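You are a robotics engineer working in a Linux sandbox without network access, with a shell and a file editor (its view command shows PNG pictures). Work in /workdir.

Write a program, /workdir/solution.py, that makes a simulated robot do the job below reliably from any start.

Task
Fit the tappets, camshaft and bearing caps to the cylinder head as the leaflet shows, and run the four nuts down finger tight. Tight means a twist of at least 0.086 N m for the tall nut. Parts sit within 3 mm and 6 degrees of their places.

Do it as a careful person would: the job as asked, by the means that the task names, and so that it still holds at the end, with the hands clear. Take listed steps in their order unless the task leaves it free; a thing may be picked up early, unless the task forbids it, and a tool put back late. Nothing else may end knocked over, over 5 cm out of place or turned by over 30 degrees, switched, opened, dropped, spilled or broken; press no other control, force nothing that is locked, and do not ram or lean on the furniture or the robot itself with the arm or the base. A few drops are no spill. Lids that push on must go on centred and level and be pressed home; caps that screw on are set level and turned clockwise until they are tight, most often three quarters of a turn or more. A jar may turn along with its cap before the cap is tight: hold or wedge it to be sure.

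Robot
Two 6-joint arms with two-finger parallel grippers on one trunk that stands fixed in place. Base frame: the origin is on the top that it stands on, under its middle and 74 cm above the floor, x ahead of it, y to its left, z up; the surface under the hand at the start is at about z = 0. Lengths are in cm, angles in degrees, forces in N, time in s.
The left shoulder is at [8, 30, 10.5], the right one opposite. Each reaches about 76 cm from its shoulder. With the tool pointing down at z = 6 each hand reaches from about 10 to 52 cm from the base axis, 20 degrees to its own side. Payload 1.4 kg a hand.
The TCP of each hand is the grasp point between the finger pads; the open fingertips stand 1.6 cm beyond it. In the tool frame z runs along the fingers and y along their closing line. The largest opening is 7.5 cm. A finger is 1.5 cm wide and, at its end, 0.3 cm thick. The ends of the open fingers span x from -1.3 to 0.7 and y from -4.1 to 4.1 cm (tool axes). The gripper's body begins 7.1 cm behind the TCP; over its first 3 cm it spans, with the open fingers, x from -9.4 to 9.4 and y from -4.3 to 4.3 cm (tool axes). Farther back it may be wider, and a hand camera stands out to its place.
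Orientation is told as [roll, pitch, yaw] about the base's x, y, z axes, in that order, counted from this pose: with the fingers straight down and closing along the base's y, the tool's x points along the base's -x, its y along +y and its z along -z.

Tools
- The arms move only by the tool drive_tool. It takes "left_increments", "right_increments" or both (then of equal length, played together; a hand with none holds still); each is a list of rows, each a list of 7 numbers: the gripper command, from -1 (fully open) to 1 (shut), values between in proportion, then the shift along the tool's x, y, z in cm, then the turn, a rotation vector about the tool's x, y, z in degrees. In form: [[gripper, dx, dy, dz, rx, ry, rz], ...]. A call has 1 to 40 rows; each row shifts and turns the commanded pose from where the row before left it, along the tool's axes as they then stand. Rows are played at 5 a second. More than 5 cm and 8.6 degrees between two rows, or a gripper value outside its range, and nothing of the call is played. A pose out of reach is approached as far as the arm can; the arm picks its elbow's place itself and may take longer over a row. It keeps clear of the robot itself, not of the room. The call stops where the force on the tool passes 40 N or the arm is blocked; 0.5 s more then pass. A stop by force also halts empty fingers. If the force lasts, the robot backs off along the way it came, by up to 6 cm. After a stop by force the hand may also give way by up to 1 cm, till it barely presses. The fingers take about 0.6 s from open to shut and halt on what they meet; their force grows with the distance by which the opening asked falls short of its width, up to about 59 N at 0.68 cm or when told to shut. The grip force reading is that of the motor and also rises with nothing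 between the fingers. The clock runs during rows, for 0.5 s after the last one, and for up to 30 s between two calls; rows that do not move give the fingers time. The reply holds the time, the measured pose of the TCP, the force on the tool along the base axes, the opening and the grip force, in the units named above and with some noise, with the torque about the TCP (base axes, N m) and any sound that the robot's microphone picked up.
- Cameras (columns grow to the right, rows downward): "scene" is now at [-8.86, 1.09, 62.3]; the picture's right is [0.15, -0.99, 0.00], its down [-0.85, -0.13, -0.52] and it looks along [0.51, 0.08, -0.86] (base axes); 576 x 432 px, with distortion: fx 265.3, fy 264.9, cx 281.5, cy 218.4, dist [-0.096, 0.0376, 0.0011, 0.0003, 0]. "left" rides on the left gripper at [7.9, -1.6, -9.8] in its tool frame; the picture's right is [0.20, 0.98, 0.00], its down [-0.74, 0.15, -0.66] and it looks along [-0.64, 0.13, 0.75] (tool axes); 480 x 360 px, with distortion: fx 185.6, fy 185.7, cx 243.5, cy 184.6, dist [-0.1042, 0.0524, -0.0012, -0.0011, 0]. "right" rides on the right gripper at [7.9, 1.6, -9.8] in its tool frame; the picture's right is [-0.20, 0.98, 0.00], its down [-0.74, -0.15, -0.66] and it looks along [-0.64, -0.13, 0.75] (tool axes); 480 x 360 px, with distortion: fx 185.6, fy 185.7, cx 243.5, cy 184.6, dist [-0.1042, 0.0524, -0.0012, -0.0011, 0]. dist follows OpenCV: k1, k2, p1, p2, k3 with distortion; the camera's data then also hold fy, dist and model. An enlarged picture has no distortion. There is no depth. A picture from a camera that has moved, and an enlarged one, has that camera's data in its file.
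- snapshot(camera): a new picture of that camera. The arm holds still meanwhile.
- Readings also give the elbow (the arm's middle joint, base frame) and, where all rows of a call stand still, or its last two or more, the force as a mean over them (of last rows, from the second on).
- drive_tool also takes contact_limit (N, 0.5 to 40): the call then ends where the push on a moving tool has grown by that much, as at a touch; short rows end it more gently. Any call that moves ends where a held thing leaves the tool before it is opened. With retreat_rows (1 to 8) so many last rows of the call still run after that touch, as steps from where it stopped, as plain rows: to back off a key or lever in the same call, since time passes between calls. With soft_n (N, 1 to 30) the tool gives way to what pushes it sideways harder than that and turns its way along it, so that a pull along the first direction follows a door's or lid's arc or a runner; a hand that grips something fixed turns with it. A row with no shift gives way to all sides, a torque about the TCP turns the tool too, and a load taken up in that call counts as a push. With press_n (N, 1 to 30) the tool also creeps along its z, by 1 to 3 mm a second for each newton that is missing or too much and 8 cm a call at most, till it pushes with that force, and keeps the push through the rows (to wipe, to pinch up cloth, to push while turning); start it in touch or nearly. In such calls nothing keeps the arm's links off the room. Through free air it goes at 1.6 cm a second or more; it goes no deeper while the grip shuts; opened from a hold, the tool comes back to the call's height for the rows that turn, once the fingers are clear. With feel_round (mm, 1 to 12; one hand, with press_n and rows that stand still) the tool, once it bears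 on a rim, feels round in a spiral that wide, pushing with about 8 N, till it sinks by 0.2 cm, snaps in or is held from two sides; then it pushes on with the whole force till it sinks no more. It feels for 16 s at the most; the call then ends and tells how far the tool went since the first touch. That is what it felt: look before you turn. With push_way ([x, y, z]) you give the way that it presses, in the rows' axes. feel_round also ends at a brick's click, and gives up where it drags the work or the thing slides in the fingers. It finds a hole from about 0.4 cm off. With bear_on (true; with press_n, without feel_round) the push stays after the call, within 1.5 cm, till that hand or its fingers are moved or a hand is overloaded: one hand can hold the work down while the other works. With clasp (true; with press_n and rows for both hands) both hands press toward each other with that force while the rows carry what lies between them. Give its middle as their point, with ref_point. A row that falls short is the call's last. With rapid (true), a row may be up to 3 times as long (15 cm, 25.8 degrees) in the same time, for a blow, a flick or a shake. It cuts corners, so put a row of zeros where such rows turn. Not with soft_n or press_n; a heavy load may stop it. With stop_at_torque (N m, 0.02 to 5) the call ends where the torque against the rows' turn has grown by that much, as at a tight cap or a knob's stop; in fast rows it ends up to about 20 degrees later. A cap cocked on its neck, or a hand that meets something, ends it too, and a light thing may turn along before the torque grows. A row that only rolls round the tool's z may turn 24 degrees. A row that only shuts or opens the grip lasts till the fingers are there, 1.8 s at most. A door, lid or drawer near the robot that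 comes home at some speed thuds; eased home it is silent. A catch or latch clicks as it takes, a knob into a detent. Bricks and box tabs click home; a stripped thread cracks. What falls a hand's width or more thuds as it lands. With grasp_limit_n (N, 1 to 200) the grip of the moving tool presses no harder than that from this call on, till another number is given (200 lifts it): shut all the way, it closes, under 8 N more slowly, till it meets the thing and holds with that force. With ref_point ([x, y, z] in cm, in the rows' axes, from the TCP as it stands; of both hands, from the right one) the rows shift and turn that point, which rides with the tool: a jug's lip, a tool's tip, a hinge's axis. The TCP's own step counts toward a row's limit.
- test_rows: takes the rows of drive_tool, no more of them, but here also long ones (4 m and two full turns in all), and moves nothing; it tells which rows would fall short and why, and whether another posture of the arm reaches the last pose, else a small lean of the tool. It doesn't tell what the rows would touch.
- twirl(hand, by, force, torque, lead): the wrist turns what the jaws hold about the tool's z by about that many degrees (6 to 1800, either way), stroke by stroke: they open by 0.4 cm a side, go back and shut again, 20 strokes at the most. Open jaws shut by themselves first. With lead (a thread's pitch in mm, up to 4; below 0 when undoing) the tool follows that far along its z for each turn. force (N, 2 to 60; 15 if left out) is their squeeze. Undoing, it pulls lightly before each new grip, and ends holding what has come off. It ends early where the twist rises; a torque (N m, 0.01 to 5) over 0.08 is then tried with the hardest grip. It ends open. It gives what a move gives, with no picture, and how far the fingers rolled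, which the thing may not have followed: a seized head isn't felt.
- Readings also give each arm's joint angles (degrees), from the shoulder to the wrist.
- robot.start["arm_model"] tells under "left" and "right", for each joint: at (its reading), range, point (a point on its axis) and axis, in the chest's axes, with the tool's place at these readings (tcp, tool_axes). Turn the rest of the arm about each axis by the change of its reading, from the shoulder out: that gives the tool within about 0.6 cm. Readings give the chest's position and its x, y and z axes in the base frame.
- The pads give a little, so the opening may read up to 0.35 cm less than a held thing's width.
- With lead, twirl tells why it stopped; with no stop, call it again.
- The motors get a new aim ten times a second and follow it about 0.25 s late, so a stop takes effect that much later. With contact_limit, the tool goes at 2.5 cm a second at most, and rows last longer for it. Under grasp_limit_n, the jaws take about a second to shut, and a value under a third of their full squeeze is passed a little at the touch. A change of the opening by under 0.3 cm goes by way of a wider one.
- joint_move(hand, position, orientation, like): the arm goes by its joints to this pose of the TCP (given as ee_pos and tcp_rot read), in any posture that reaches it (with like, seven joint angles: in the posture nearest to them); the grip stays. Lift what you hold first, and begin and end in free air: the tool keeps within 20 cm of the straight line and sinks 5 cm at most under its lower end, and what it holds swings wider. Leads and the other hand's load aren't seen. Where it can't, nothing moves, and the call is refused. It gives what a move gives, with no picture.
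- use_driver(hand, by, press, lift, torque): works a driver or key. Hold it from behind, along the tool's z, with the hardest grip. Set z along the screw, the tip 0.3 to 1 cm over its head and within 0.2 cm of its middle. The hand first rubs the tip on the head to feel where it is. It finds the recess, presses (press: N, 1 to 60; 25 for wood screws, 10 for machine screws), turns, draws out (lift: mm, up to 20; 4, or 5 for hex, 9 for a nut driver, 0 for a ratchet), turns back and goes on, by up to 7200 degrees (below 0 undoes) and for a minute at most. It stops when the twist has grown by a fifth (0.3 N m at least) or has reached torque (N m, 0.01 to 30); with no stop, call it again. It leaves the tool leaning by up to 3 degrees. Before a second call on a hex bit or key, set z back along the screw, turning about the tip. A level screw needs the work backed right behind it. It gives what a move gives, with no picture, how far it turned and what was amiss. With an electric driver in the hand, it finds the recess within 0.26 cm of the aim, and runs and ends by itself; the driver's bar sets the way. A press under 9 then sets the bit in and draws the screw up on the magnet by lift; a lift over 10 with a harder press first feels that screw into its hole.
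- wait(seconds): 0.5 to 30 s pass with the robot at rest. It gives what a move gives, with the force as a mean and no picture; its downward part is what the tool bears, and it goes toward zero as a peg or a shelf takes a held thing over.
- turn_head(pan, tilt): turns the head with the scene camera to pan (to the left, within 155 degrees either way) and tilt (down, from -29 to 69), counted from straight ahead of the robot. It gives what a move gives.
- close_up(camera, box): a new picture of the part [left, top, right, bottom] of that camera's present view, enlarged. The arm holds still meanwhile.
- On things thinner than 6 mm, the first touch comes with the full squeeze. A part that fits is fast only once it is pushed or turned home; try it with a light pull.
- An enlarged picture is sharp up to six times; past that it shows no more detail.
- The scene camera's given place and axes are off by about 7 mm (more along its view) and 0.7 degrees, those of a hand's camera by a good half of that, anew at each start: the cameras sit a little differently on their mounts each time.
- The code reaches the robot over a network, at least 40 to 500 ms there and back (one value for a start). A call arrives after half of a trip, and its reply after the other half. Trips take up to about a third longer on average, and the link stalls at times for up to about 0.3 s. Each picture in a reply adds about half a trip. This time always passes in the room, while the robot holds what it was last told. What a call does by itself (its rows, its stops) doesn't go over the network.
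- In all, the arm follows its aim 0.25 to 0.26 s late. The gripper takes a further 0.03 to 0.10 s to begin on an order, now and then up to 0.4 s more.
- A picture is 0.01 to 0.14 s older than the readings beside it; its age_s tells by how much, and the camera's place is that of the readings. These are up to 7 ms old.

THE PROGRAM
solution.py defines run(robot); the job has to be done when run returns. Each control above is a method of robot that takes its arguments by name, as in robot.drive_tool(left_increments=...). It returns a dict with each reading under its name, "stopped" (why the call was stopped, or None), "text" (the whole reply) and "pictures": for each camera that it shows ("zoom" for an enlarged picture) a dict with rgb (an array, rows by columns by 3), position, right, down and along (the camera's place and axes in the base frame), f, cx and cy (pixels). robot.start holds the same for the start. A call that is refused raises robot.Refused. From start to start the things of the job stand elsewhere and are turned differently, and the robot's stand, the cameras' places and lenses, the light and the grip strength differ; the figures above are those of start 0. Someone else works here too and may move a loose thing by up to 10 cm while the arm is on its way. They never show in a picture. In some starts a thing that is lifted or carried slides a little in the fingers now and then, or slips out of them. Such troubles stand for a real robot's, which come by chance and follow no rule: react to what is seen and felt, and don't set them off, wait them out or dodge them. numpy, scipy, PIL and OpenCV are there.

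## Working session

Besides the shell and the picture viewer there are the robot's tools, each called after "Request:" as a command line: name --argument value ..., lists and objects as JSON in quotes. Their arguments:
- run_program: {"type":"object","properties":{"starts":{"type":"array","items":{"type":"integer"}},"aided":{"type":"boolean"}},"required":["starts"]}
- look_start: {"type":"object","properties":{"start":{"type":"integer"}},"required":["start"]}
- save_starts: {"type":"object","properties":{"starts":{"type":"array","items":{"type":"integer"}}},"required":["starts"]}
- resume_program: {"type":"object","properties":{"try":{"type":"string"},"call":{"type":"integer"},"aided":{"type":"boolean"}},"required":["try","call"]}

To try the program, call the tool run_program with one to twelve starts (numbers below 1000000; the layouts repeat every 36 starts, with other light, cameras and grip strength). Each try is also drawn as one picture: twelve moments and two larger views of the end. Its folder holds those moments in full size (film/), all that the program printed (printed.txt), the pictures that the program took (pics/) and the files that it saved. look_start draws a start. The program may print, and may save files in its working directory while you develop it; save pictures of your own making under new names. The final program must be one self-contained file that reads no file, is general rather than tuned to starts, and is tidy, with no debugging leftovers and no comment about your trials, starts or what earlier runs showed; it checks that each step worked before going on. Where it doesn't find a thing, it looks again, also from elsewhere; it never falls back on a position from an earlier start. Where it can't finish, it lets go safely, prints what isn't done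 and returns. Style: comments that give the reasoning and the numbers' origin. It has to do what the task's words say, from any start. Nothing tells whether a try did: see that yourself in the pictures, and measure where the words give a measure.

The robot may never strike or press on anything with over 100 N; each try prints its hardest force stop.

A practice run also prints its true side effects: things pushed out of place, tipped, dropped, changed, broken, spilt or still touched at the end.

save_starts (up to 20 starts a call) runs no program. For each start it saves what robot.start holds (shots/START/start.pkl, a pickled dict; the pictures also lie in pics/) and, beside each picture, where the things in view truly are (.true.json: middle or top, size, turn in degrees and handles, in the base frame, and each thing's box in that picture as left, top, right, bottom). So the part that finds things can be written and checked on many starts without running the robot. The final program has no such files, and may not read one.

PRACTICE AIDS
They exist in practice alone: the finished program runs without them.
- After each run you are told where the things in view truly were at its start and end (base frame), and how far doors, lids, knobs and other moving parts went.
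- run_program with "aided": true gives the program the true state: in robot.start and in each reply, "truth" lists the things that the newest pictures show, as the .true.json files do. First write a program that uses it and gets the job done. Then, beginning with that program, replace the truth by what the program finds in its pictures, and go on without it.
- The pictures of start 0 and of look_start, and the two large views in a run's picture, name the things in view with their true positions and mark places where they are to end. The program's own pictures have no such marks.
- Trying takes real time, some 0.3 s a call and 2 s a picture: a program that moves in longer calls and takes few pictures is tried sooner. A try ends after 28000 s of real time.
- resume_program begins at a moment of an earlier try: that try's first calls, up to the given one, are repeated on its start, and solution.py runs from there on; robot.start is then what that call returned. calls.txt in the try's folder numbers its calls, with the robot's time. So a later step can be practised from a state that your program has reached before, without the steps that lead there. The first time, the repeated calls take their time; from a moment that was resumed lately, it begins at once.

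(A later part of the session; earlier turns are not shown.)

```bash
cd /workdir && cat src/j_job.py src/k_nuts.py
```

```text
# ---------------------------------------------------------------- handling the parts

class Place:
    """Where a part belongs, in the head's axes. It begins to go in at `entry` above that, and is let go at `drop`."""

    def __init__(self, name, model, point, entry, drop=0.0):
        self.name, self.model, self.seat, self.entry, self.drop = name, model, pose(point), entry, drop


NUT_SEAT = 11.8  # the top of a seated cap
NUT_SET = STUD_TOP - 0.4  # a nut slides this far onto its stud before the thread takes
PITCH = 0.125
# Where to try next when a part does not go in: the bores and holes catch from about 1.5 mm off.
PROBES = np.r_[[(0, 0, 0)] * 2, ring_points((0, 0, 0), 0.15, 6)]


class Handler(Planner):
    """Picks parts up, fits them and sets them down, checking each by sight."""

    def lose(self, part, why=""):
        """Give up on where a part is, so that it is looked for. A nut on its thread can't have gone anywhere."""
        if part.threaded:
            return Trouble(why)
        if part.handled:
            self.lost.add(part.model)
        if part.arm:
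            part.arm.load, part.arm.weight = None, 0.0
        else:
            self.doubted.append(part)
        self.parts.remove(part)
        return Trouble(why)

    def sight(self, arm, part, prior, *rounds):
        """Correct a part's pose by a close-up from a hand's camera, and tell whether it showed there.

        Each round is a reach in cm and the turns of the part to try; a later one is for when the match is poor.
        """
        view = self.eyes[arm.side].zoom(corners_of(part.solids()), rounds[-1][0] + 0.2, 0.6)
        screens = self.screens(view, part)
        model = plain(part.model) if part.arm or part.askew or self.on_head(part.pose) else part.model
        fit = other = Fit(inv(view.pose) @ part.pose)
        for reach, turns in rounds:
            if fit.score < 0.75:
                guesses = [part.pose @ T for T in turns]
                fit = best_of([fit, self.fit_part(view, model, guesses, reach, screens, prior, any_roll=reach > 1)])
        self.shown(view, model, fit, screens, "held" if part.arm else "", part.pose)  # dev
        unsure = model.flip is not None and part.sure < 0.25
        if unsure:
            A = adjoint(model.flip)
            other = self.fit_part(view, model, [view.pose @ fit.T @ model.flip], 0.5, screens, A.T @ prior @ A)
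            self.shown(view, model, other, screens, "flipped %.2f" % (part.sure + fit.merit - other.merit))  # dev
        # A bright tappet mirrors what is round it, so it may match less well than the other parts do.
        if best_of([fit, other]).merit < (0.45 if part.model is self.large else 0.5):
            return False
        part.sure += unsure * (fit.merit - other.merit)
        T = view.pose @ (other if part.sure < 0 else fit).T
        if part.arm:
            self.carry(arm, part, inv(arm.tool()) @ T)
        else:
            part.rests = T
        if part.sure < 0:
            part.sure = -part.sure
            raise Trouble(f"the {model.name} is the other way up")
        return True

    def locate(self, arm, part, reach):
        """Find a resting part anew, for someone may have moved it."""
        yaws = (0, -20, 20) if reach > 0.7 and part.model is self.nut and self.upright(part) else (0,)
        tilt = 3 if part.askew or self.on_head(part.pose) else 0.7
        prior = prior_at(part.pose, (1, 1, 0.3), (tilt, tilt, 6), part.model.middle)
        if not self.sight(arm, part, prior, (reach, [flat_pose(0, 0, 0, yaw) for yaw in yaws])):
            raise self.lose(part, f"a {part.model.name} is not where it should be")

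    def check_hold(self, arm, part):
        """See how the part sits in the fingers. It can only slide and pivot between them."""
        if arm.opening < 1.0:
            raise self.lose(part, f"the {part.model.name} slipped out of the fingers")
        pads = inv(part.held) @ pose(0.7 * Z)
        pivots = [pads @ pose(R=about(Y, angle)) @ inv(pads) for angle in (0, -10, 10, -20, 20, -35, 35)]
        prior = prior_at(part.held, (0.4, 0.1, 0.4), (1.5, 5, 1.5), pads[:3, 3])
        if not self.sight(arm, part, prior, (0.5, pivots[:1]), (0.9, pivots)):
            raise Trouble(f"the {part.model.name} does not show in the fingers")

    def carry(self, arm, part, held):
        part.arm, part.held, part.place, part.askew, part.handled = arm, held, None, False, True
        arm.load = balls_of(part.model, 0.8)
        arm.load[:, :3] = apply(held, arm.load[:, :3])
        arm.weight, arm.weight_at = Camshaft.weight * (part.model is self.camshaft), apply(held, Camshaft.weight_at)

    def pick(self, part, move):
        arm, grasp, model = move.arm, move.grasp, part.model
        arm.grip(move.opening, 2, grasp_limit_n=200)
        arm.travel(arm.posture(drawn_back(part.pose @ grasp, RISE)), self.obstacles(arm))
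        arm.snags.append(arm.posture(part.pose @ grasp))
        miss = np.zeros(3)
        for height, reach in ((1.5, 2.0), (0.0, 0.6)):
            self.locate(arm, part, reach)
            q = arm.posture(part.pose @ grasp)
            if arm.chain.room(q) < 0.5 or arm.gaps(q, self.obstacles(arm, part), tips=0.8) < -0.45:
                raise Trouble(f"no room for the hand at the {model.name}")
            target = drawn_back(part.pose @ grasp, height)
            # What the first step missed by sideways, beyond friction's usual 1.5 mm, the second would miss by again.
            stopped = arm.straight(pose(-miss * [1, 1, 0] * (1 - 0.15 / max(np.hypot(*miss[:2]), 0.15))) @ target)
            miss = (arm.tool() - target)[:3, 3]
            self.say(arm, "stage", target)  # dev
            if stopped or np.linalg.norm(miss) > (1.2 if height else 0.9):
                raise Trouble(f"the hand does not get to the {model.name}")
        if miss[2] > 0.35:
            arm.lower(target)
        arm.grip(0, 5)
        self.say(arm, "shut", part.pose @ grasp)  # dev
        if not 0.5 < move.opening - arm.opening < WIDE + 0.5 or arm.opening < 1.0:
            raise Trouble(f"the fingers did not get the {model.name}")
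        arm.snags.pop()
        # The closing fingers have squared the part up and centred it; a nut may have been caught by its corners.
        held = inv(arm.tool()) @ part.pose @ move.turn
        middle = apply(held, move.hold[:3, 3])
        held = pose(middle * [1, 0, 1], turn(np.cross(held[:3, :3] @ move.hold[:3, 1], Y))) @ pose(-middle) @ held
        self.carry(arm, part, held @ flat_pose(0, 0, 0, 30 * (model is self.nut and arm.opening > 1.78)))
        arm.straight(up(arm.tool(), RISE - 0.5))
        self.say(arm, "lifted")  # dev
        self.check_hold(arm, part)

    def let_go(self, arm, part):
        """Open and draw back: straight up on the head, and out from under the part on the mat."""
        part.rests, part.arm, arm.load = part.pose, None, None
        arm.unload()
        arm.grip(arm.opening + NARROW, 3)
        back = nudge(arm.tool(), [0, 0, -2.2, 0, 0, 0])
        free = np.isfinite(reach_costs(arm, back)) and arm.gaps(arm.posture(back), self.obstacles(arm, part)) > 0.5
        if free and not self.on_head(part.pose):
            arm.straight(back, 0.5)
            arm.straight(up(arm.tool(), 1.5))
        else:
            arm.straight(drawn_back(arm.tool(), RISE - 1))

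    def hold_costs(self, arm, part, ends):
        """What it costs to bring the part, as it is really held, to each of the poses."""
        tools = np.asarray(ends) @ inv(part.held)
        costs = reach_costs(arm, tools)
        near = np.isfinite(costs)
        costs[near] += room_costs(arm, tools[near], arm.opening + NARROW, self.obstacles(arm), 0.3)
        return costs

    def set_down(self, arm, part, wish=None, outcome=None):
        """Put the held part on the mat at the wished pose, from which it falls to the outcome; else on a near spot."""
        if wish is None or self.hold_costs(arm, part, [wish])[0] == np.inf:
            lies = part.model.waits if part.model is self.camshaft else [lie for lie, _ in part.model.lies]
            ends, kinds = self.slots(part, 200, lies)
            ends = ends[:, None] @ part.model.grips.turns
            costs = self.hold_costs(arm, part, ends) + np.linalg.norm(ends[..., :3, 3] - part.pose[:3, 3], axis=-1) / 20
            costs += MOVE * kinds[:, None] * (part.model is not self.camshaft)
            if costs.min() == np.inf:
                raise Trouble(f"no spot to put the {part.model.name} down")
            wish, outcome = ends[np.unravel_index(costs.argmin(), costs.shape)], None
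        arm.travel(arm.posture(up(wish @ inv(part.held), RISE - 1)), self.obstacles(arm))
        self.check_hold(arm, part)
        arm.straight(up(wish @ inv(part.held), 0.9))
        arm.lower(up(wish @ inv(part.held), -0.1))
        self.say(arm, "set down", wish @ inv(part.held))  # dev
        self.let_go(arm, part)
        part.rests = wish if outcome is None else outcome
        self.locate(arm, part, 2.0)

    def lay_down(self, arm, part):
        """The last resort: let the held part down onto whatever is under it."""
        tools = np.array([up(arm.tool(), -fall) for fall in np.arange(0, 40, 0.2)])
        q = arm.posture(tools)
        q = q[np.logical_and.accumulate(arm.chain.room(q) > 0.5)]
        free = np.logical_and.accumulate(arm.gaps(q, self.obstacles(arm), load=arm.load) > 0)
        arm.straight(tools[max(free.sum() - 1, 0)])
        self.let_go(arm, part)
        self.lose(part)

    def head_near(self, arm, T):
        """The head as this hand's camera sees it round a pose: what is left of the arm's errors cancels in it."""
        head = self.sight_head(arm, apply(self.head, T[:3, 3]))
        return self.head if head is None else head  # where fitted parts hide it, the calibration has to do

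    def insert(self, arm, part, place, seat):
        """Bring the held part to its seat (head's axes). It goes in freely or not at all, so it is never forced."""
        arm.travel(arm.posture(up(self.head @ seat @ inv(part.held), place.entry + 2)), self.obstacles(arm), 1.2)
        for probe in PROBES:
            self.check_hold(arm, part)
            if self.hold_costs(arm, part, [up(self.head @ seat, place.drop + 0.4)])[0] == np.inf:
                raise Trouble(f"the {part.model.name} has shifted too far in the fingers")
            arm.straight(up(self.head_near(arm, seat) @ seat @ inv(part.held), place.entry + 0.7))
            tool = pose(probe) @ self.head_near(arm, seat) @ seat @ inv(part.held)
            arm.land(up(tool, place.entry + 0.4), tries=4)
            self.say(arm, "hover", up(tool, place.entry + 0.4))  # dev
            short = arm.lower(up(tool, place.entry - 0.7))
            self.say(arm, "peck", up(tool, place.entry))  # dev
            if short < 0.42:
                break
            arm.push(up(tool, -1.0), up(tool, 1.8))
        else:
            raise Trouble(f"the {part.model.name} does not go in")
        depth = -0.15
        if place.drop:  # the fingers must stay clear of the bore's rim, so a tappet slides the last bit by itself
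            heights = np.arange(0, place.entry, 0.05)
            gaps = arm.gaps(arm.posture(np.array([up(tool, height) for height in heights])), self.obstacles(arm))
            depth = heights[np.argmax(gaps > 0.15)]
        arm.lower(up(tool, depth))
        self.say(arm, "seat", up(tool, depth))  # dev
        self.let_go(arm, part)
        part.rests = self.head @ seat

    def seen_on_head(self, arm, part, place):
        """A part's pose in the head's axes, both seen from one posture; and the head as that arm has it."""
        head = self.head_near(arm, place.seat)
        part.rests = head @ inv(self.head) @ part.rests
        self.locate(arm, part, 0.8)
        seen = inv(head) @ part.rests
        # One camera tells distance only to about 3 mm, so within that the part is taken to be over its place.
        ray = unit(seen[:3, 3] - apply(inv(head), self.eyes[arm.side].where()[:3, 3]))
        along = (place.seat - seen)[:2, 3] @ ray[:2] / (ray[:2] @ ray[:2] + 0.1)
        seen = pose(np.clip(along, -0.3, 0.3) * ray) @ seen
        part.rests = self.head @ seen
        return seen, head

    def check_seat(self, arm, part, place):
        """The part counts as fitted if it is seen well within the task's 3 mm and 6 degrees."""
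        seen, _ = self.seen_on_head(arm, part, place)
        turns = part.model.grips.turns
        off = min((gap(place.seat @ turn, seen) for turn in turns), key=lambda d: np.linalg.norm(d[3:]))
        off[5] *= len(turns) <= 2  # tappets and nuts may be turned any way
        self.note("   seat off", off[:3], np.degrees(off[3:]), truth=part)  # dev
        if np.linalg.norm(off[:3]) > 0.25 or np.linalg.norm(off[3:]) > np.radians(4.5):
            raise Trouble(f"the {part.model.name} does not sit in its place")
        part.place = place

    def bring(self, part, move, place=None, outcome=None):
        """Make a move. It ends in the place if there is one, otherwise on the mat."""
        self.note("move", part.model.name, move.arm.side, move.cost, part.pose[:3, 3], place.name if place else move.end[:3, 3], "lean", angle_between(move.hold[:3, 2], -Z), move.arm.posture(part.pose @ move.grasp).round(), move.arm.posture(move.end @ move.hold).round())  # dev
        self.pick(part, move)
        if place is None:
            self.set_down(move.arm, part, move.end, outcome)
            return
        seats = place.seat @ part.model.grips.turns
        costs = self.hold_costs(move.arm, part, up(self.head @ seats, place.drop + 0.4))
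        if costs.min() == np.inf:
            raise Trouble(f"the {part.model.name} can't be fitted as it sits in the fingers")
        self.insert(move.arm, part, place, seats[costs.argmin()])
        self.check_seat(move.arm, part, place)


# ---------------------------------------------------------------- running the nuts down

# The squeeze is the torque limit: a hexagon cams the fingers apart at no less than the squeeze times its side,
# 15 N x 0.98 cm = 0.147 N m, and with the pads' friction at about 0.22 N m. The task asks for 0.086 N m.
NUT_GRIP = 15.0
NUT_OPEN = 2.6  # clears the corners, 1.96 cm apart, as the fingers swing back


class Fitter(Handler):
    """Runs the nuts down. The wrist can't point straight down this high, so the leaning hand swings round the stud."""

    def choose_stroke(self, nut, spans):
        """The arm, the tool's pose on the nut at a stroke's start, and which of the spans (degrees) it has room for."""
        best = (np.inf,)
        holds = up(self.nut.grips.holds, 0.1)
        tools = yaws(15)[None] @ holds[:, None]
        low = up(nut.pose, NUT_SEAT - nut.pose[2, 3])
        for arm in self.arms.values():
            costs = np.maximum(reach_costs(arm, nut.pose @ tools), reach_costs(arm, low @ tools))
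            near = np.isfinite(costs)
            if near.any():
                solids = self.obstacles(arm, nut, parked(self.other(arm)))
                costs[near] += room_costs(arm, low @ tools[near], NUT_OPEN, solids)
            costs += self.nut.grips.efforts[:, None] + self.rng.uniform(0, 0.5 * self.setbacks, costs.shape)
            costs += 0.5 * (np.abs(arm.q - parked(arm)).max() < 3)  # the hand that is out anyway goes first
            for span in spans:
                worst = np.max([np.roll(costs, k, 1) for k in range(span // 15 + 1)], axis=0)[:, ::4] + 240 / span
                hold, start = np.unravel_index(worst.argmin(), worst.shape)
                if worst.min() < best[0]:
                    best = (worst.min(), arm, tools[hold, 4 * start], span)
        if best[0] == np.inf:
            raise Trouble("no hand has room to turn a nut")
        self.note("stroke", best[0], best[1].side, best[3], best[1].posture(nut.pose @ best[2]))  # dev
        return best[1:]

    def follow_nut(self, arm, nut):
        """Look at a nut on its stud, and give its pose as this arm has it."""
        seen, head = self.seen_on_head(arm, nut, nut.place)
        self.note("   nut", seen[:3, 3] - nut.place.seat[:3, 3], yaw_of(seen[:3, 0]), angle_between(seen[:3, 2], Z), truth=nut)  # dev
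        if np.linalg.norm((seen - nut.place.seat)[:2, 3]) > 0.3 or angle_between(seen[:3, 2], Z) > 8:
            nut.place = nut.place if nut.threaded else None
            raise Trouble("a nut does not sit on its stud")
        seen = flat_pose(*nut.place.seat[:2, 3], seen[2, 3], yaw_of(seen[:3, 0]))
        nut.rests = self.head @ seen
        return head @ seen

    def reach_nut(self, arm, nut, grasp):
        """Bring the open fingers round the nut, and give its pose as this arm has it."""
        self.park(self.other(arm))
        arm.grip(Nut.across + WIDE, 2)
        arm.travel(arm.posture(up(nut.pose @ grasp, 2.5)), self.obstacles(arm), 1.2)
        T = self.follow_nut(arm, nut)
        arm.straight(up(T @ grasp, 1.2))
        arm.land(T @ grasp, 0.1, 3)
        if np.linalg.norm((arm.tool() - T @ grasp)[:3, 3]) > 0.5:
            raise Trouble("the hand met something at a nut")
        return T

    def swing(self, arm, T, grasp, start, end, pitch=0.0, **options):
        """Swing the hand round the nut at T, between two angles that count clockwise."""
        angles = np.linspace(start, end, 2 + abs(end - start) // 8)[1:]
        tools = np.array([T @ flat_pose(0, 0, -pitch * angle / 360, -angle) @ grasp for angle in angles])
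        return arm.glide(arm.posture(tools), **options)

    def leave_nut(self, arm, nut):
        arm.grip(NUT_OPEN, 2)
        arm.straight(up(arm.tool(), 2.5))
        self.follow_nut(arm, nut)

    def run_down(self, nut):
        """Turn the nut stroke by stroke until the twist rises, with a look at it after every second turn."""
        arm, grasp, span = self.choose_stroke(nut, (120, 60))
        T = self.reach_nut(arm, nut, grasp)
        while not nut.snug:
            before = nut.pose[2, 3]
            for _ in range(720 // span):
                arm.grip(0, 4, grasp_limit_n=NUT_GRIP)
                self.say(arm, "grip", T @ grasp)  # dev
                stopped = self.swing(arm, T, grasp, 0, span, PITCH, stop_at_torque=0.15)
                nut.snug = stopped or arm.opening > Nut.across + 0.06  # or it has begun to cam the fingers apart
                if nut.snug:
                    self.say(arm, "snug")  # dev
                    break
                arm.grip(NUT_OPEN, 2)
                T, nut.rests = (up(at, -PITCH * span / 360) for at in (T, nut.rests))
                self.swing(arm, T, grasp, span, 0)
            else:
                T = self.follow_nut(arm, nut)
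                nut.threaded |= nut.pose[2, 3] < NUT_SET - PITCH
                if nut.pose[2, 3] > before - PITCH / 2:
                    nut.place = nut.place if nut.threaded else None  # where the thread has not taken, it is set on anew
                    raise Trouble("a nut does not run down")
        self.leave_nut(arm, nut)

    def tighten(self, nut):
        """A last short stroke. A tight nut forces the fingers apart, stays behind them and is seen to be down."""
        arm, grasp, _ = self.choose_stroke(nut, (30,))
        T = self.reach_nut(arm, nut, grasp)
        arm.grip(0, 5, grasp_limit_n=NUT_GRIP)
        before, opening = nut.pose, arm.opening
        self.swing(arm, T, grasp, 0, 22)
        forced = arm.opening - opening
        self.say(arm, "proved %.2f" % forced)  # dev
        self.leave_nut(arm, nut)
        turned = wrap(yaw_of(before[:3, 0]) - yaw_of(nut.pose[:3, 0]), 60)
        self.note("   turned", turned)  # dev
        if forced < 0.05 or turned > 16:
            nut.snug = turned < 20 and nut.pose[2, 3] < NUT_SEAT + 0.2
            raise Trouble("a nut still turns")
        if nut.pose[2, 3] > NUT_SEAT + 0.2:
            raise Trouble("a nut is stiff before it is down")
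        nut.tight = True
```

```bash
cd /workdir && cat src/b_vision.py; cat t51.py; cat stt.py; cat inj2.py; cat ed.py
```

```text
# ---------------------------------------------------------------- pictures and edge fitting

class View:
    """An undistorted picture. `read` is the camera's pose as the robot tells it."""

    def __init__(self, picture):
        self.rgb = np.asarray(picture["rgb"], np.float32)
        self.f, self.c = float(picture["f"]), np.array([picture["cx"], picture["cy"]], float)
        self.c -= 0.5  # cx and cy count from the corner of the first pixel
        if "dist" in picture:
            lens = np.array([[self.f, 0, self.c[0]], [0, picture["fy"], self.c[1]], [0, 0, 1]])
            ideal = np.array([[self.f, 0, self.c[0]], [0, self.f, self.c[1]], [0, 0, 1]])
            self.rgb = cv2.undistort(self.rgb, lens, np.asarray(picture["dist"], float), None, ideal)
        axes = np.array([picture["right"], picture["down"], picture["along"]], float).T
        self.read = pose(picture["position"], Rotation.from_matrix(axes).as_matrix())
        self.size = np.array(self.rgb.shape[1::-1])
        self._soft = {}

    def soft(self, sigma):
        if sigma not in self._soft:
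            self._soft[sigma] = cv2.GaussianBlur(self.rgb, (0, 0), sigma)
        return self._soft[sigma]

    def pixel(self, points):
        """Pixels of points in the camera's axes."""
        return self.c + self.f * points[..., :2] / np.maximum(points[..., 2:], 1e-3)

    def ray(self, pixels):
        pixels = np.asarray(pixels, float)
        return np.concatenate([(pixels - self.c) / self.f, np.ones(pixels.shape[:-1] + (1,))], -1)

    def inside(self, pixels, border=0):
        return ((pixels >= border) & (pixels <= self.size - 1 - border)).all(-1)

    def colours(self, pixels, sigma=0.7):
        flat = pixels.reshape(-1, pixels.shape[-2], 2).astype(np.float32)
        got = cv2.remap(self.soft(sigma), flat, None, cv2.INTER_LINEAR, borderMode=cv2.BORDER_REPLICATE)
        return got.reshape(pixels.shape[:-1] + (3,))


# What is expected across an edge, as weights on the relative change of red, green and blue toward
# its inner side. Relative changes are the same under any brightness and colour cast.
ANY = np.zeros(3)
BRIGHT = np.ones(3) / 3
DARK = -BRIGHT
RED = np.array([0.6, -0.6, 0.0])
BRASS = np.array([0.7, 0.0, -0.7])
NOT_GREEN = np.array([1.0, -1.6, 0.6])


class Edges:
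    """Sample points on the edges of a model: place, direction, inner side and expected change."""

    def __init__(self):
        self.parts = []

    def add(self, points, tangents, inner, kind):
        self.parts.append(np.hstack(np.broadcast_arrays(points, tangents, inner, kind)))

    def line(self, a, b, inner, kind, step):
        a, b = np.asarray(a, float), np.asarray(b, float)
        n = max(1, int(np.linalg.norm(b - a) / step))
        self.add(a + np.outer((np.arange(n) + 0.5) / n, b - a), unit(b - a), inner, kind)

    def circle(self, centre, radius, kind, n, axis=Z, keep=None):
        """`keep` picks samples by their outward direction."""
        out = ring_points((0, 0, 0), 1.0, n, axis, 0.1)
        if keep is not None:
            out = out[keep(out)]
        self.add(np.asarray(centre) + radius * out, np.cross(axis, out), -out, kind)

    def flanks(self, a, b, radius, eye, kind, step):
        """The two outlines of a cylinder from a to b."""
        a, b = np.asarray(a, float), np.asarray(b, float)
        axis = unit(b - a)
        toward = (eye - a) - axis * ((eye - a) @ axis)
        cos = min(radius / max(np.linalg.norm(toward), 1e-6), 1.0)
        for side in (-1, 1):
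            out = cos * unit(toward) + side * np.sqrt(1 - cos ** 2) * np.cross(axis, unit(toward))
            self.line(a + radius * out, b + radius * out, -out, kind, step)

    def prism(self, outline, z0, z1, eye, outer, crease, step, trim=0.08):
        """An upright prism over a counter-clockwise outline: `outer` on its contour, `crease` inside it."""
        corners = np.c_[np.asarray(outline, float), np.zeros(len(outline))]
        along = unit(np.roll(corners, -1, 0) - corners)
        out = np.cross(along, Z)
        seen = ((eye - corners) * out).sum(1) > 0
        for i, a in enumerate(corners):
            a0, b0 = a + trim * along[i], corners[(i + 1) % len(corners)] - trim * along[i]
            for z, face_seen, inward in ((z1, eye[2] > z1, -Z), (z0, eye[2] < z0, Z)):
                if face_seen != seen[i]:
                    self.line(a0 + z * Z, b0 + z * Z, -out[i] if face_seen else inward, outer, step)
                elif face_seen and crease is not None:
                    self.line(a0 + z * Z, b0 + z * Z, -out[i], crease, step)
            if seen[i] != seen[i - 1] and z1 - z0 > 4 * trim:
                self.line(a + (z0 + trim) * Z, a + (z1 - trim) * Z, along[i] if seen[i] else -along[i - 1], outer, step)

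    def drop(self, unwanted):
        self.parts = [part[~unwanted(part[:, :3])] for part in self.parts]

    def arrays(self):
        return np.hsplit(np.concatenate(self.parts), 4)


class Sampled:
    """The edge samples of a model that a view shows, for the model at T in the camera's axes."""

    def __init__(self, view, model, T, screens):
        eye = inv(T)[:3, 3]
        points, tangents, inner, kinds = model.edges(eye).arrays()
        q = apply(T, points)
        keep = (q[:, 2] > 2) & view.inside(view.pixel(q), 3)
        # A sample lies on its own body, so that body is shrunk a little; other things are grown.
        for solid in model.solids:
            keep[keep] = ~solid.hides(eye, points[keep], -0.06)
        for solid in screens:
            keep[keep] = ~solid.hides(np.zeros(3), q[keep], 0.1)
        self.points, self.kinds, q = points[keep], kinds[keep], q[keep]
        self.pixels = view.pixel(q)
        self.along = unit(view.pixel(q + 0.01 * tangents[keep] @ T[:3, :3].T) - self.pixels)
        across = self.along[:, ::-1] * [1, -1]
        inward = view.pixel(q + 0.01 * inner[keep] @ T[:3, :3].T) - self.pixels
        self.normals = across * np.where((across * inward).sum(1) < 0, -1, 1)[:, None]
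        # How far each sample moves across its edge, in pixels, for a nudge of the model.
        g = view.f / q[:, 2:] * np.c_[self.normals, -(self.normals * q[:, :2]).sum(1) / q[:, 2]] @ T[:3, :3]
        self.jacobian = np.c_[g, np.cross(self.points, g)]


def strength(change, kinds):
    """0 to 1: how well relative colour changes match what is expected; 4 % a pixel counts half."""
    signed = np.maximum((change * kinds).sum(-1), 0)
    s = np.where(np.abs(kinds).sum(-1) > 0, signed, np.sqrt((change ** 2).mean(-1)))
    return s / (s + 0.04)


def find_edges(view, s, reach):
    """For each sample the offset across its edge (px) of the likeliest edge within reach, and its strength."""
    step = max(0.5, reach / 10)
    sigma = 0.7 if step < 0.8 else 1.2 if step < 1.6 else 2.0
    offsets = np.arange(-np.ceil(reach / step) - 4, np.ceil(reach / step) + 5) * step
    grid = s.pixels[:, None] + offsets[None, :, None] * s.normals[:, None]
    colour = sum(view.colours(grid + k * s.along[:, None], sigma) for k in (-1.2, 0, 1.2)) / 3
    # Dividing by a wide mean, not by the pixel itself, keeps the edge from creeping to its dark side.
    level = cv2.blur(colour, (9, 1), borderType=cv2.BORDER_REPLICATE) + 20
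    slope = np.gradient(colour, step, axis=1)
    match = strength(slope / level * (sigma / 0.7) ** 0.5, s.kinds[:, None])
    peak = np.zeros_like(match, bool)
    peak[:, 3:-3] = (match[:, 3:-3] >= match[:, 2:-4]) & (match[:, 3:-3] > match[:, 4:-2])
    merit = np.where(peak, match ** 2 * np.exp(-2 * (offsets / reach) ** 2), 0)
    rows, best = np.arange(len(merit)), merit.argmax(1).clip(3, len(offsets) - 4)
    found = np.where(merit[rows, best] > 0, match[rows, best], 0)
    # The place itself is the peak of the plain slope, taken along the colour change that was found.
    plain = (slope * unit(slope[rows, best])[:, None]).sum(-1)
    for _ in range(2):
        best += np.stack([plain[rows, best + k] for k in (-1, 0, 1)]).argmax(0) - 1
    a, b, c = (plain[rows, best + k] for k in (-1, 0, 1))
    return offsets[best] + step * np.clip(0.5 * (a - c) / np.minimum(a - 2 * b + c, -1e-6), -0.5, 0.5), found


class Fit:
    """A model's pose T in the camera's axes, with what the picture alone tells of it (info)."""

    def __init__(self, T, info=np.zeros((6, 6)), hits=np.zeros(0), normals=np.zeros((0, 2))):
        self.T, self.info, self.count = T, info, len(hits)
        self.score = float(np.mean(hits)) if self.count else 0.0  # the share of its edges that the picture bears out
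        self.merit = self.score * self.count / (self.count + 8)  # a few samples may match by chance
        # Any straight edge matches one side of a half hidden part: a new find needs 15 samples that run across that.
        self.proof = self.merit * min(1.0, np.linalg.eigvalsh(normals.T * hits @ normals)[0] / 15)


def best_of(fits):
    return max(fits, key=lambda fit: fit.merit)


def fit_edges(view, model, T, prior, reach=6.0, screens=(), expected=None):
    """Pull the model onto the picture's edges, searching ever less widely.

    The prior holds it to `expected` (T if None); screens are solids in the camera's axes that hide it.
    """
    expected = T if expected is None else expected
    reaches = [2.5, 2.5]
    while reaches[0] < reach:
        reaches.insert(0, reaches[0] * 1.5)
    for width in reaches:
        s = Sampled(view, model, T, screens)
        if len(s.points) < 8:
            return Fit(T)
        offset, found = find_edges(view, s, width)
        scale, d, pull = 0.3 * width, np.zeros(6), gap(T, expected)
        for _ in range(5):
            near = 1 / (1 + ((offset - s.jacobian @ d) / scale) ** 2)
            # Neighbouring samples share their errors, so each counts as if it were 1 px off.
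            w = found ** 2 * near ** 2 / max(1.0, scale) ** 2
            info = s.jacobian.T @ (w[:, None] * s.jacobian)
            d = np.linalg.solve(info + prior, s.jacobian.T @ (w * offset) + prior @ pull)
        T = nudge(T, d)
    hits = np.clip(found / 0.5, 0, 1) * np.exp(-0.5 * ((offset - s.jacobian @ d) / 1.0) ** 2)
    return Fit(T, info, hits, s.normals)


def best_shifts(view, model, T, reach, screens=(), count=1):
    """The shifts in the picture (px), within reach, that lay the model's edges best on the picture's."""
    s = Sampled(view, model, T, screens)
    if len(s.points) < 8:
        return [(0.0, np.zeros(2))]
    pick = slice(None, None, 1 + len(s.points) // 300)
    step = 2 if reach < 30 else 3 if reach < 70 else int(reach / 20)
    image = view.soft(0.6 * step)
    level = view.soft(4.0) + 20
    gx, gy = np.gradient(image, axis=1) / level, np.gradient(image, axis=0) / level
    axis = np.arange(-int(reach // step), int(reach // step) + 1) * step
    shifts = np.stack(np.meshgrid(axis, axis), -1).reshape(-1, 2)
    at = np.rint(s.pixels[pick][:, None] + shifts).astype(int)
    ok = view.inside(at)
    u, v = np.clip(at, 0, view.size - 1).transpose(2, 0, 1)
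    n = s.normals[pick][:, None, None]
    across = gx[v, u] * n[..., 0] + gy[v, u] * n[..., 1]
    lengthwise = gy[v, u] * n[..., 0] - gx[v, u] * n[..., 1]
    aligned = (across ** 2).sum(-1) / ((across ** 2 + lengthwise ** 2).sum(-1) + 1e-9)
    score = (strength(1.5 * across, s.kinds[pick][:, None]) * aligned ** 2 * ok).mean(0)
    best = []
    for _ in range(count):
        i = score.argmax()
        best.append((float(score[i]), shifts[i].astype(float)))
        score[np.linalg.norm(shifts - shifts[i], axis=1) < 3 * step] = 0
    return best


def swung(view, T, shift, point=(0, 0, 0)):
    """T as it would be if the camera were turned so that the model's point moves by shift pixels."""
    q = apply(T, point)
    a, b = unit(q), unit(view.ray(view.pixel(q) + shift))
    return pose(R=turn(np.cross(a, b))) @ T


def search(view, model, guesses, prior, reach, screens=(), tries=4, point=(0, 0, 0), thorough=False):
    """The best fit from any of the guessed poses (camera's axes), each moved by up to `reach` cm.

    The prior may be a function of the guess.
    """
    starts = []
    for T in guesses:
        pixels = reach * view.f / np.linalg.norm(apply(T, point))
        for score, shift in best_shifts(view, model, T, pixels, screens, 2):
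            starts.append((score, swung(view, T, shift, point), T))
    starts.sort(key=lambda start: -start[0])
    fits = []
    for _, T, guess in starts[:tries]:
        held = prior(guess) if callable(prior) else prior
        fits.append((fit_edges(view, model, T, held, 8.0, screens, guess), held, guess))
    fit, held, guess = max(fits, key=lambda entry: entry[0].merit)
    return polish(view, model, fit, held, screens, guess) if thorough else fit


def polish(view, model, fit, prior, screens, expected):
    """Rims that lie close together can trap a fit: start it again a little nearer, farther and tilted."""
    for _ in range(2):
        middle, first = apply(fit.T, model.middle), fit
        front = middle - unit(middle)
        starts = [pose(share * middle) for share in (-0.025, 0.025)]
        starts += [pose(front, about(axis, 5)) @ pose(-front) for axis in (X, -X, Y, -Y)]
        fits = [fit_edges(view, model, start @ fit.T, prior, 3.0, screens, expected) for start in starts]
        fit = best_of([fit] + fits)
        if fit.merit < first.merit + 0.02:
            break
    return fit
from stt import *
cv2.setNumThreads(1)
job,robot=state('023_9_411')
job.recover(); job.survey(); robot.n=425
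p=job.changes()[0]; robot.n=427; view=job.eyes['scene'].zoom([p.middle],3)
model=job.cap; screens=job.screens(view)
def rated(guesses,reach,tries,scr=screens):
    fit=job.fit_part(view,plain(model),guesses,reach,scr,lambda T: prior_at(T,(1+reach,1+reach,2.5),15,model.middle),tries)
    return fit.proof,view.pose@fit.T
mode=sys.argv[1]
for seed in range(8):
    rng=np.random.default_rng(seed); t=time.time()
    mid=p.middle+rng.normal(0,0.5,3); yaw=p.yaw+rng.normal(0,4)
    found=[]
    for k in range(4 if mode=='a' else 12):
        n=30
        way=rng.normal(yaw,6,n)+rng.choice([0,180],n); slope,roll=rng.normal(0,18,n),rng.uniform(0,360,n)
        found.append(rated([pose(mid,R)@pose(-model.middle) for R in spin(2,way)@spin(1,slope)@spin(0,roll)],3.0,5))
    found.sort(key=lambda e:-e[0]); first=[round(f[0],2) for f in found[:4]]; t1=time.time()-t
    hist=[]
    for k in range(10):
        i=k%3 if k<6 else 0
        T=found[i][1]@pose(model.middle); ray=unit(T[:3,3]-view.pose[:3,3])
        g=[pose(T[:3,3]+ray*rng.normal(0,1),T[:3,:3]@turn(np.radians(rng.normal(0,1,3)*[20,8,8])))@pose(-model.middle) for _ in range(30)]
        new=rated(g,1.2,4)
        if new[0]>found[i][0]: found[i]=new
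        if k>=5: found.sort(key=lambda e:-e[0])
        hist.append(round(max(f[0] for f in found),2))
    print(seed,np.array(first),np.array(hist),'%.1f %.1f'%(t1,time.time()-t),flush=True)
"""job,robot=state('023_9_411') : a recorded state in the present source, its robot replaying the log from there"""
from rl import *
import io
for k in('shown','note','say','surveyed','troubled'): setattr(Cell,k,lambda s,*a,**k:None)
class Replay:
    def __init__(s,calls,n): s.calls,s.n=calls,n
    def __getattr__(s,name):
        def call(**kw):
            s.n+=1
            assert s.calls[s.n][0]==name,(s.n,name,s.calls[s.n][0])
            return unpack(s.calls[s.n][2])
        return call
def state(name):
    a,b,n=name.split('_'); robot=Replay(load(a+':'+b)[0],int(n))
    class U(pickle.Unpickler):
        def find_class(u,m,k): return G[k] if m=='sol' else super().find_class(m,k)
        def persistent_load(u,k): return robot if k=='robot' else G[k]
    job=U(open('/workdir/states/%s.pkl'%name,'rb')).load()
    for m in job.wanted: m.__init__(*((m.name,m.radius) if 'tappet' in m.name else ()))
    return job,robot


# ---- dev: open the fingers on the way, to practise finding fallen parts
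import zlib as _z
_ONLY=None; _DROPS=1; _CHANCE=0.6; _SKIP_NUTS=True; _SEED=0
_carry=Handler.carry
def carry(s,arm,part,held):
    if not hasattr(s,'dice'): s.dice=np.random.default_rng(_z.crc32(np.asarray(s.robot.start['pictures']['scene']['rgb']).tobytes())+_SEED); s.tried={}
    if arm.load is None:
        key=sum(bool(p.place) for p in s.parts); n=s.tried.get(key,0)
        arm.fuse=n<_DROPS and s.dice.random()<_CHANCE
        arm.dice=s.dice; arm.what=part.model.name; s.tried[key]=n+1
        if arm.fuse and _DROPS>1: s.setbacks=0; s.doubted=[]
    _carry(s,arm,part,held)
Handler.carry=carry
_travel=Arm.travel
def travel(s,goal,solids,margin=1.5,step=3.5):
    if s.load is None or not getattr(s,'fuse',False): return _travel(s,goal,solids,margin,step)
    s.fuse=False; way=s.route(goal,solids,margin)
    if way is None: raise Trouble('no way')
    q=np.r_[[s.aim],way_of([s.aim,*s.aims_for(way)])]
    T=s.chain.tool(q); d=np.array([gap(a,b) for a,b in zip(T,T[1:])])
    rows=np.r_[0,np.cumsum(np.maximum(np.linalg.norm(d[:,:3],axis=1)/3.3,np.degrees(np.linalg.norm(d[:,3:],axis=1))/8))]
    k=min(s.dice.uniform(1,11),rows[-1]-0.5*s.dice.random()); at=[np.searchsorted(rows,min(r,rows[-1])) for r in np.r_[np.arange(0.9,k,0.9),k,k+1]]
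    load,s.load=s.load,None
    s.drive(list(q[at]),[0]*(len(at)-1)+[s.opening+1.6],step)
    s.aim=s.aim-(s.command(s.q)-s.q); s.weight=0.0
    print('   INJECT drop',s.what,'at',s.tool()[:3,3],'row %.1f of %.1f'%(k,rows[-1]),flush=True)
    s.drive([s.aim]*3,[0]*3); s.load=load
    raise Trouble("a part slipped out of the fingers")
Arm.travel=travel
def run_down(s,nut): nut.tight=True
if _SKIP_NUTS: Fitter.run_down=run_down
_init=Job.__init__
def init(s,robot):
    _init(s,robot)
    if _ONLY: s.places=[p for p in s.places if any(w in p.name for w in _ONLY)]
Job.__init__=init
def sub(f,a,b,cnt=1):
    f='/workdir/src/'+f if not f.startswith('/') else f
    s=open(f).read(); assert a in s,(f,a)
    assert cnt==0 or s.count(a)==1,('ambiguous',f,a,s.count(a))
    open(f,'w').write(s.replace(a,b))
```

```bash
cd /workdir && cat src/g_cell.py src/f_eyes.py
```

```text
# ---------------------------------------------------------------- the work cell: what stands where

SIDES = {"left": 1, "right": -1}
# The camera's pole with its foot and the strip that it hides behind itself, and the plates that the arms stand on.
STAND = [drum((0, 0, 0), (0, 0, 5), 5.3, 12), drum((0, 0, 0), (-8, 0, 36), 2.6, 8)]
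STAND += [box((-35, -9), (-1.5, 1.5), (0, 45))]
STAND += [box((1.5, 9.1), (y - 10.2, y + 10.2), (0, 0.8)) for y in (-30, 30)]
# Until the parts are found, any spot of the mat may hold one, the camshaft's sprocket being the tallest.
ANY_PART = [box((-20, 80), (-80, 80), (0, 5.5))]
EITHER_WAY = (np.eye(4), flat_pose(0, 2.5, 0, 180))  # the head's plate looks the same end for end


def on_plane(view, pixels, z):
    """Where the rays through the pixels meet the level z, and which of them go down at all."""
    rays = view.ray(pixels) @ view.pose[:3, :3].T
    down = rays[..., 2] < -0.05
    return view.pose[:3, 3] + rays * ((z - view.pose[2, 3]) / np.minimum(rays[..., 2], -0.05))[..., None], down


def grid_of(view):
    return np.stack(np.meshgrid(np.arange(view.size[0]), np.arange(view.size[1])), -1)


def head_in(view, model):
    """The head in a view from the pole, found by the two red ends of its plate."""
    r, g, b = np.log(view.soft(0.6) + 12).transpose(2, 0, 1)
    red = cv2.dilate(((r - g > 0.35) & (g - b < 0.3)).astype(np.uint8), np.ones((2, 2)))
    ends = [(x, y, 0.6) for x in np.arange(-5.5, 6) for y in (-14.3, -13.3, 15.9, 16.9)]
    beside = [(x, y, 0.6) for x in np.arange(-5.5, 6) for y in (-18, -6, 8, 20.5)]
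    places = np.array([(x, y, 0) for x in np.arange(5, 55.0) for y in np.arange(-35, 36.0)])
    ranked = []
    for yaw in range(0, 180, 5):
        pixels = view.pixel(apply(inv(view.pose), places[:, None] + np.r_[ends, beside] @ about(Z, yaw).T))
        u, v = np.clip(np.rint(pixels).astype(int), 0, view.size - 1).transpose(2, 0, 1)
        hits = red[v, u].reshape(len(places), 2, -1, 4).mean(2)
        # Each end counts by its root, so that two half hidden ends beat one patch of something red.
        score = np.sqrt(hits[:, 0, :2].mean(1)) + np.sqrt(hits[:, 0, 2:].mean(1)) - 2 * hits[:, 1].mean(1)
        ranked.append((score.max(), yaw, places[score.argmax()]))
    ranked.sort(key=lambda entry: -entry[0])
    guesses = [inv(view.pose) @ flat_pose(*place, yaw) @ T for _, yaw, place in ranked[:5] for T in EITHER_WAY]
    return search(view, model, guesses, prior_of((3, 3, 1), (1, 1, 6)), 4.0, tries=6)


def levelled(T):
    """The nearest pose that stands upright on the mat."""
    return flat_pose(T[0, 3], T[1, 3], 0, yaw_of(T[:3, 0]))


def postures_at(arm, points, lean, side, roll):
    """The postures, where it has any, for the tool at the points, its tip leaning outward and sideways, and rolled."""
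    bearing = np.degrees(np.arctan2(*(points - arm.chain.base)[:, 1::-1].T))
    q = arm.posture(poses(points, spin(2, bearing) @ spin(1, -lean) @ TOOL_DOWN @ spin(0, side) @ spin(2, roll)))
    return q[arm.chain.room(q) > 3]


def parked(arm, bearing=20.0):
    """The arm folded up over its own corner, turned outward by the bearing."""
    return np.array([SIDES[arm.side] * bearing, -25, 115, 65, 90, 0])


class Part:
    """A loose part: lying at `rests`, or held by `arm` at `held` in the tool's axes."""

    def __init__(self, model, rests, sure=0.0, askew=False):
        self.model, self.rests = model, rests
        self.sure = sure  # by how much its fits so far, added up, have beaten those of it turned over
        self.handled = False
        self.arm = self.held = None
        self.place = None  # its place on the head, once it is fitted there
        self.askew = askew  # it has fallen onto something and may lean any way
        self.threaded = self.snug = self.tight = False  # of a nut: it has run down some, met the cap, and been checked

    @property
    def pose(self):
        return self.arm.tool() @ self.held if self.arm else self.rests

    @property
    def middle(self):
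        return apply(self.pose, self.model.middle)

    def solids(self):
        return moved(self.model.solids, self.pose)


class Cell:
    """The robot and everything it knows of the table."""

    def __init__(self, robot):
        self.robot = robot
        self.arms = {side: Arm(robot, side) for side in SIDES}
        self.eyes = {side: Eye(robot, side, arm) for side, arm in self.arms.items()}
        self.eyes["scene"] = Eye(robot, "scene")
        self.head_model, self.leaflet_model = Head(), Leaflet()
        self.calibration = self.leaflet = self.mat = None
        self.parts = []
        self.unknown = ANY_PART
        self.rng = np.random.default_rng(1)

    @property
    def head(self):
        return self.calibration.head

    def fixtures(self):
        solids = list(STAND)
        if self.calibration:
            solids += moved(self.head_model.bulk + rest_solids(), self.head)
        if self.leaflet is not None:
            solids += moved(self.leaflet_model.solids, self.leaflet)
        if self.mat is not None:  # a wall stands along the mat's far edge
            far = min(apply(inv(self.head), self.mat.corners)[:, 0].max(), 47.0) - 1
            solids.append(box((far, far + 10), (-120, 120), (0, 120)).moved(self.head))
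        return solids

    def part_solids(self, but=None):
        return [solid for part in self.parts if part is not but for solid in part.solids()]

    def other(self, arm):
        return next(other for other in self.arms.values() if other is not arm)

    def obstacles(self, arm, but=None, others=None):
        """All that is in an arm's way; `others` is a posture that the other arm will have by then."""
        loose = [s for part in self.parts if part is not but and not part.arm for s in part.solids()]
        return self.fixtures() + loose + self.unknown + self.other(arm).solids(others)

    def park(self, arm, bearing=20.0):
        goal = parked(arm, bearing)
        if np.abs(arm.q - goal).max() > 3:
            arm.travel(goal, self.obstacles(arm), 2.5)
        if arm.adrift:
            arm.settle(arm.tool(goal), 0.15, 3)

    def aim_scene(self, pan, tilt=60.0):
        self.robot.turn_head(pan=float(pan), tilt=float(tilt))
        return self.eyes["scene"].snapshot()

    def find_head(self):
        eye = self.eyes["scene"]
        for pan in (0, 30, -30, 60, -60):
            view = self.aim_scene(pan)
            fit = head_in(view, self.head_model)
            if fit.score < 0.55:
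                continue
            rough = view.pose @ fit.T
            view = eye.zoom(apply(rough, self.head_model.plate.corners), 5.0)
            guesses = [inv(view.pose) @ rough @ T for T in EITHER_WAY]
            fit = search(view, self.head_model, guesses, prior_of(2, 2), 2.0)
            if fit.score > 0.6:
                self.calibration = Calibration(self.eyes, levelled(view.pose @ fit.T))
                self.calibration.add(view, fit)
                self.calibration.solve()
                return
        raise Trouble("the cylinder head is not to be seen")

    def sight_fingers(self, arm):
        """Pin the hand camera's place against the open fingers."""
        model = Fingers(arm.opening)
        tips = [(x, s * model.half, z) for s in (-1, 1) for x, z in ((0.6, 1.5), (-2.7, -1), (0.6, -4))]
        view = self.eyes[arm.side].zoom(apply(arm.tool(), tips), 1.5)
        T = inv(arm.mount)
        reach = 1.2 * view.f / np.linalg.norm(T[:3, 3])
        starts = [swung(view, T, shift) for _, shift in best_shifts(view, model, T, reach, count=2)]
        fit = max((fit_edges(view, model, start, prior_of(0.4, 0.4), 12, (), T) for start in starts + [T]),
                  key=lambda fit: fit.score)
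        if fit.score > 0.6:
            self.calibration.add(view, fit, of_head=False)
        return fit

    def bodies(self, but=None):
        """The parts, the rest and the head, without the margins that keep a hand off them."""
        solids = rest_solids() + self.head_model.solids * (but is not self.head_model)
        return self.part_solids(but) + moved(solids, self.head)

    def screens(self, view, but=None):
        """What may hide a thing from a view, in its camera's axes."""
        return moved(self.bodies(but), inv(view.pose)) + view.fingers

    def sight_head(self, arm, near=None, unsure=False):
        """Fit the head in a hand's camera, note the sighting, and give the head's pose as this arm has it."""
        eye = self.eyes[arm.side]
        if near is None:
            view = eye.zoom(apply(self.head, self.head_model.edges(10 * Z).arrays()[0]), 1.0, 0.7 if unsure else 0.5)
        else:
            view = eye.zoom(near, 7.0, 0.5)
        T, screens = inv(view.pose) @ self.head, self.screens(view, self.head_model)
        middle = apply(inv(T), view.ray(view.size / 2) * np.linalg.norm(apply(T, 7 * Z)) * 0.9)
        if unsure:  # the roll joint has the largest error
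            guesses = [inv(arm.mount) @ pose(R=about(Z, roll)) @ arm.mount @ T for roll in (0, -3, 3, -6, 6)]
            fit = search(view, self.head_model, guesses, prior_of(2, 4), 4.0, screens, point=middle)
        else:
            # Fitted parts may hide most of it; the calibration then has to make up for what does not show.
            point = middle if near is None else apply(inv(self.head), near)
            prior = prior_of(0.7, 1.5) if near is None else prior_at(T, 0.15, 0.5, point)
            fit = search(view, self.head_model, [T], prior, 1.0 if near is None else 0.5, screens, 2, point)
        self.shown(view, self.head_model, fit, screens)  # dev
        if fit.score < 0.6 or fit.count < (100 if near is None else 20):
            return None
        self.calibration.add(view, fit)
        return view.pose @ fit.T

    def calibrate(self, arm, count=6):
        """Look at the head from postures that differ as much as they can, at first from well away."""
        self.sight_fingers(arm)
        n, rng, eye = 1500, self.rng, self.eyes[arm.side]
        points = apply(self.head, rng.uniform((-18, -22, 4), (8, 22, 22), (n, 3)))
        q = postures_at(arm, points, rng.uniform(-5, 40, n), rng.normal(0, 10, n), rng.uniform(-100, 100, n))
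        marks = apply(self.head, [(x, y, 8) for x in (-4, 4) for y in (-11, -6, 0, 6, 13)])
        cameras = arm.tool(q) @ arm.mount
        pixels = np.array([eye.pixels(marks, camera)[0] for camera in cameras])
        facing = (np.abs(pixels / eye.size - (0.5, 0.35)) < 0.27).all(-1).mean(1)
        q = q[(facing > 0.55) & (cameras[:, 2, 3] > 17)]
        done = []
        for _ in range(2 * count):
            solids = self.obstacles(arm)
            margin = 2.9 if len(done) < 2 else 2.0
            unlike = np.min([np.linalg.norm((q - p) / [20, 15, 20, 15, 10, 50], axis=1) for p in done], axis=0) \
                if done else arm.tool(q)[:, 2, 3]
            unlike[arm.gaps(q, solids) < margin] = -1
            if len(done) == count or unlike.max() < 0:
                break
            goal, q = q[unlike.argmax()], np.delete(q, unlike.argmax(), 0)
            if arm.route(goal, solids, margin) is None:
                continue
            arm.travel(goal, solids, margin)
            if self.sight_head(arm, unsure=len(done) < 4) is not None:
                done.append(goal)
                self.calibration.solve()
        if len(done) < 3:
            raise Trouble(f"the {arm.side} camera does not make out the head")


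# ---------------------------------------------------------------- cameras and calibration

class Eye:
    """A camera, on an arm or (without one) on the pole. Its views carry `pose`, where it truly was."""

    def __init__(self, robot, name, arm=None):
        self.robot, self.name, self.arm = robot, name, arm
        picture = robot.start["pictures"][name]
        self.size = np.array(picture["rgb"].shape[1::-1], float)
        self.f, self.c = picture["f"], np.array([picture["cx"], picture["cy"]])
        self.bulge = picture["dist"][:2]
        self.error = np.eye(4)  # the pole camera's true place in its told axes
        self.read = View(picture).read

    def where(self):
        return self.arm.tool() @ self.arm.mount if self.arm else self.read @ self.error

    def develop(self, picture):
        view = View(picture)
        self.read, view.eye = view.read, self
        if self.arm:
            self.arm.note_pose(view.read @ inv(self.arm.told_mount))
            view.q = self.arm.q + self.arm.play
            view.fingers = moved(Fingers(self.arm.opening).screens, inv(self.arm.mount))
        else:
            view.fingers = []
        view.pose = self.where()
        return view

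    def snapshot(self):
        return self.develop(self.robot.snapshot(camera=self.name)["pictures"][self.name])

    def pixels(self, points, camera=None):
        """Where points show in the plain picture, and which of them lie in it."""
        q = apply(inv(self.where() if camera is None else camera), points)
        xy = q[..., :2] / np.maximum(q[..., 2:], 1e-3)
        r2 = np.minimum((xy ** 2).sum(-1, keepdims=True), 1.5)
        pixels = self.c + self.f * xy * (1 + self.bulge[0] * r2 + self.bulge[1] * r2 ** 2)
        return pixels, (q[..., 2] > 2) & ((pixels > 0) & (pixels < self.size)).all(-1)

    def zoom(self, points, margin=0.0, widest=1.0):
        """A close-up of the points with `margin` cm round them, at most that share of the picture wide."""
        points = np.atleast_2d(points)
        pixels, shown = self.pixels(points)
        if not shown.any():
            raise Trouble(f"the {self.name} camera does not face what it should look at")
        low, high = pixels[shown].min(0), pixels[shown].max(0)
        pad = 2 * margin * self.f / np.linalg.norm(points[shown].mean(0) - self.where()[:3, 3])
        size = self.size * np.clip(((high - low + pad) / self.size).max(), 1 / 6, widest)
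        corner = np.clip((low + high - size) / 2, 0, self.size - size)
        frame = [int(round(v)) for v in (*corner, *(corner + size))]
        return self.develop(self.robot.close_up(camera=self.name, box=frame)["pictures"]["zoom"])


def loosened(info, T, shift, degrees):
    """What is known of a model at T in a camera's axes, if that camera is itself unsure by so much."""
    A = adjoint(inv(T))
    return np.linalg.inv(np.linalg.inv(info + 1e-3 * np.eye(6)) + A @ np.linalg.inv(prior_of(shift, degrees)) @ A.T)


class Calibration:
    """Joint errors, camera mounts and the head's place, solved together from all sightings so far."""

    # How far each unknown may be off at first: joint offsets (degrees; the wrist has the large ones), their give
    # (degrees for a cm of the hand's lever), the arm's place (cm), and a camera's place (cm) and turn (degrees).
    ARM = np.r_[0.5, 0.4, 0.5, 2.5, 2.5, 3.0, 0.004, 0.004, 0.008, 0.015, [0.2] * 3, [0.35] * 6]
    GIVE = np.array([0.013, 0.013, 0.013, 0.045])
    POLE = np.r_[0.6, 0.6, 1.0, [0.6] * 3]

    def __init__(self, eyes, head):
        self.eyes, self.first_head, self.head = eyes, head, head
        self.spans = {"left": slice(0, 19), "right": slice(19, 38), "scene": slice(38, 44)}
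        self.scale = np.r_[self.ARM, self.ARM, self.POLE, 3.0, 3.0, 5.0]
        self.x = np.zeros(len(self.scale))
        self.sightings = {name: [] for name in eyes}

    def add(self, view, fit, of_head=True):
        """A fit of the head or, in a hand's camera, of that hand's fingers."""
        slack = (0.02, 0.05) if not of_head else (0.05, 0.17) if view.eye.arm else (0.1, 0.1)
        weight = np.linalg.cholesky(loosened(fit.info, fit.T, *slack)).T
        self.sightings[view.eye.name].append((view.q if view.eye.arm else view.read, inv(fit.T), weight, of_head))

    def unpack(self, x, name):
        """A camera's joint errors and mount, and the head's pose."""
        values = x * self.scale
        own, arm = values[self.spans[name]], self.eyes[name].arm
        mount = nudge(arm.told_mount if arm else np.eye(4), np.r_[own[-6:-3], np.radians(own[-3:])])
        if arm:  # the readings are right where the arm first stood, whatever the offsets are
            own[6:10] += self.GIVE
            own[10:13] += (arm.chain.tool(arm.first_q) - arm.chain.tool(arm.first_q + own[:6]))[:3, 3]
        return own[:-6], mount, self.first_head @ flat_pose(values[-3], values[-2], 0, values[-1])

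    def misses(self, x, name):
        errors, mount, head = self.unpack(x, name)
        arm = self.eyes[name].arm
        at, seen, weight, of_head = (np.array(column) for column in zip(*self.sightings[name]))
        carrier = arm.tool(at, errors) if arm else at
        D = seen @ np.where(of_head[:, None, None], np.linalg.inv(carrier @ mount) @ head, inv(mount))
        return np.einsum("nij,nj->ni", weight, np.c_[D[:, :3, 3], turn_of(D[:, :3, :3])])

    def solve(self):
        n = len(self.x)
        for _ in range(5):
            A, b = np.eye(n), -self.x
            for name in (name for name in self.eyes if self.sightings[name]):
                miss = self.misses(self.x, name)
                trust = 1 / (1 + (miss ** 2).sum(1) / 30)  # a sighting that disagrees with the rest counts less
                J = np.zeros(miss.shape + (n,))
                for i in np.r_[self.spans[name], n - 3:n]:
                    J[..., i] = (self.misses(self.x + 1e-4 * np.eye(n)[i], name) - miss) / 1e-4
                A += np.einsum("s,sij,sik->jk", trust, J, J)
                b = b - np.einsum("s,sij,si->j", trust, J, miss)
            self.x = self.x + np.linalg.solve(A, b)
        for name, eye in self.eyes.items():
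            errors, mount, self.head = self.unpack(self.x, name)
            if eye.arm:
                eye.arm.errors, eye.arm.mount = errors, mount
            else:
                eye.error = mount
```

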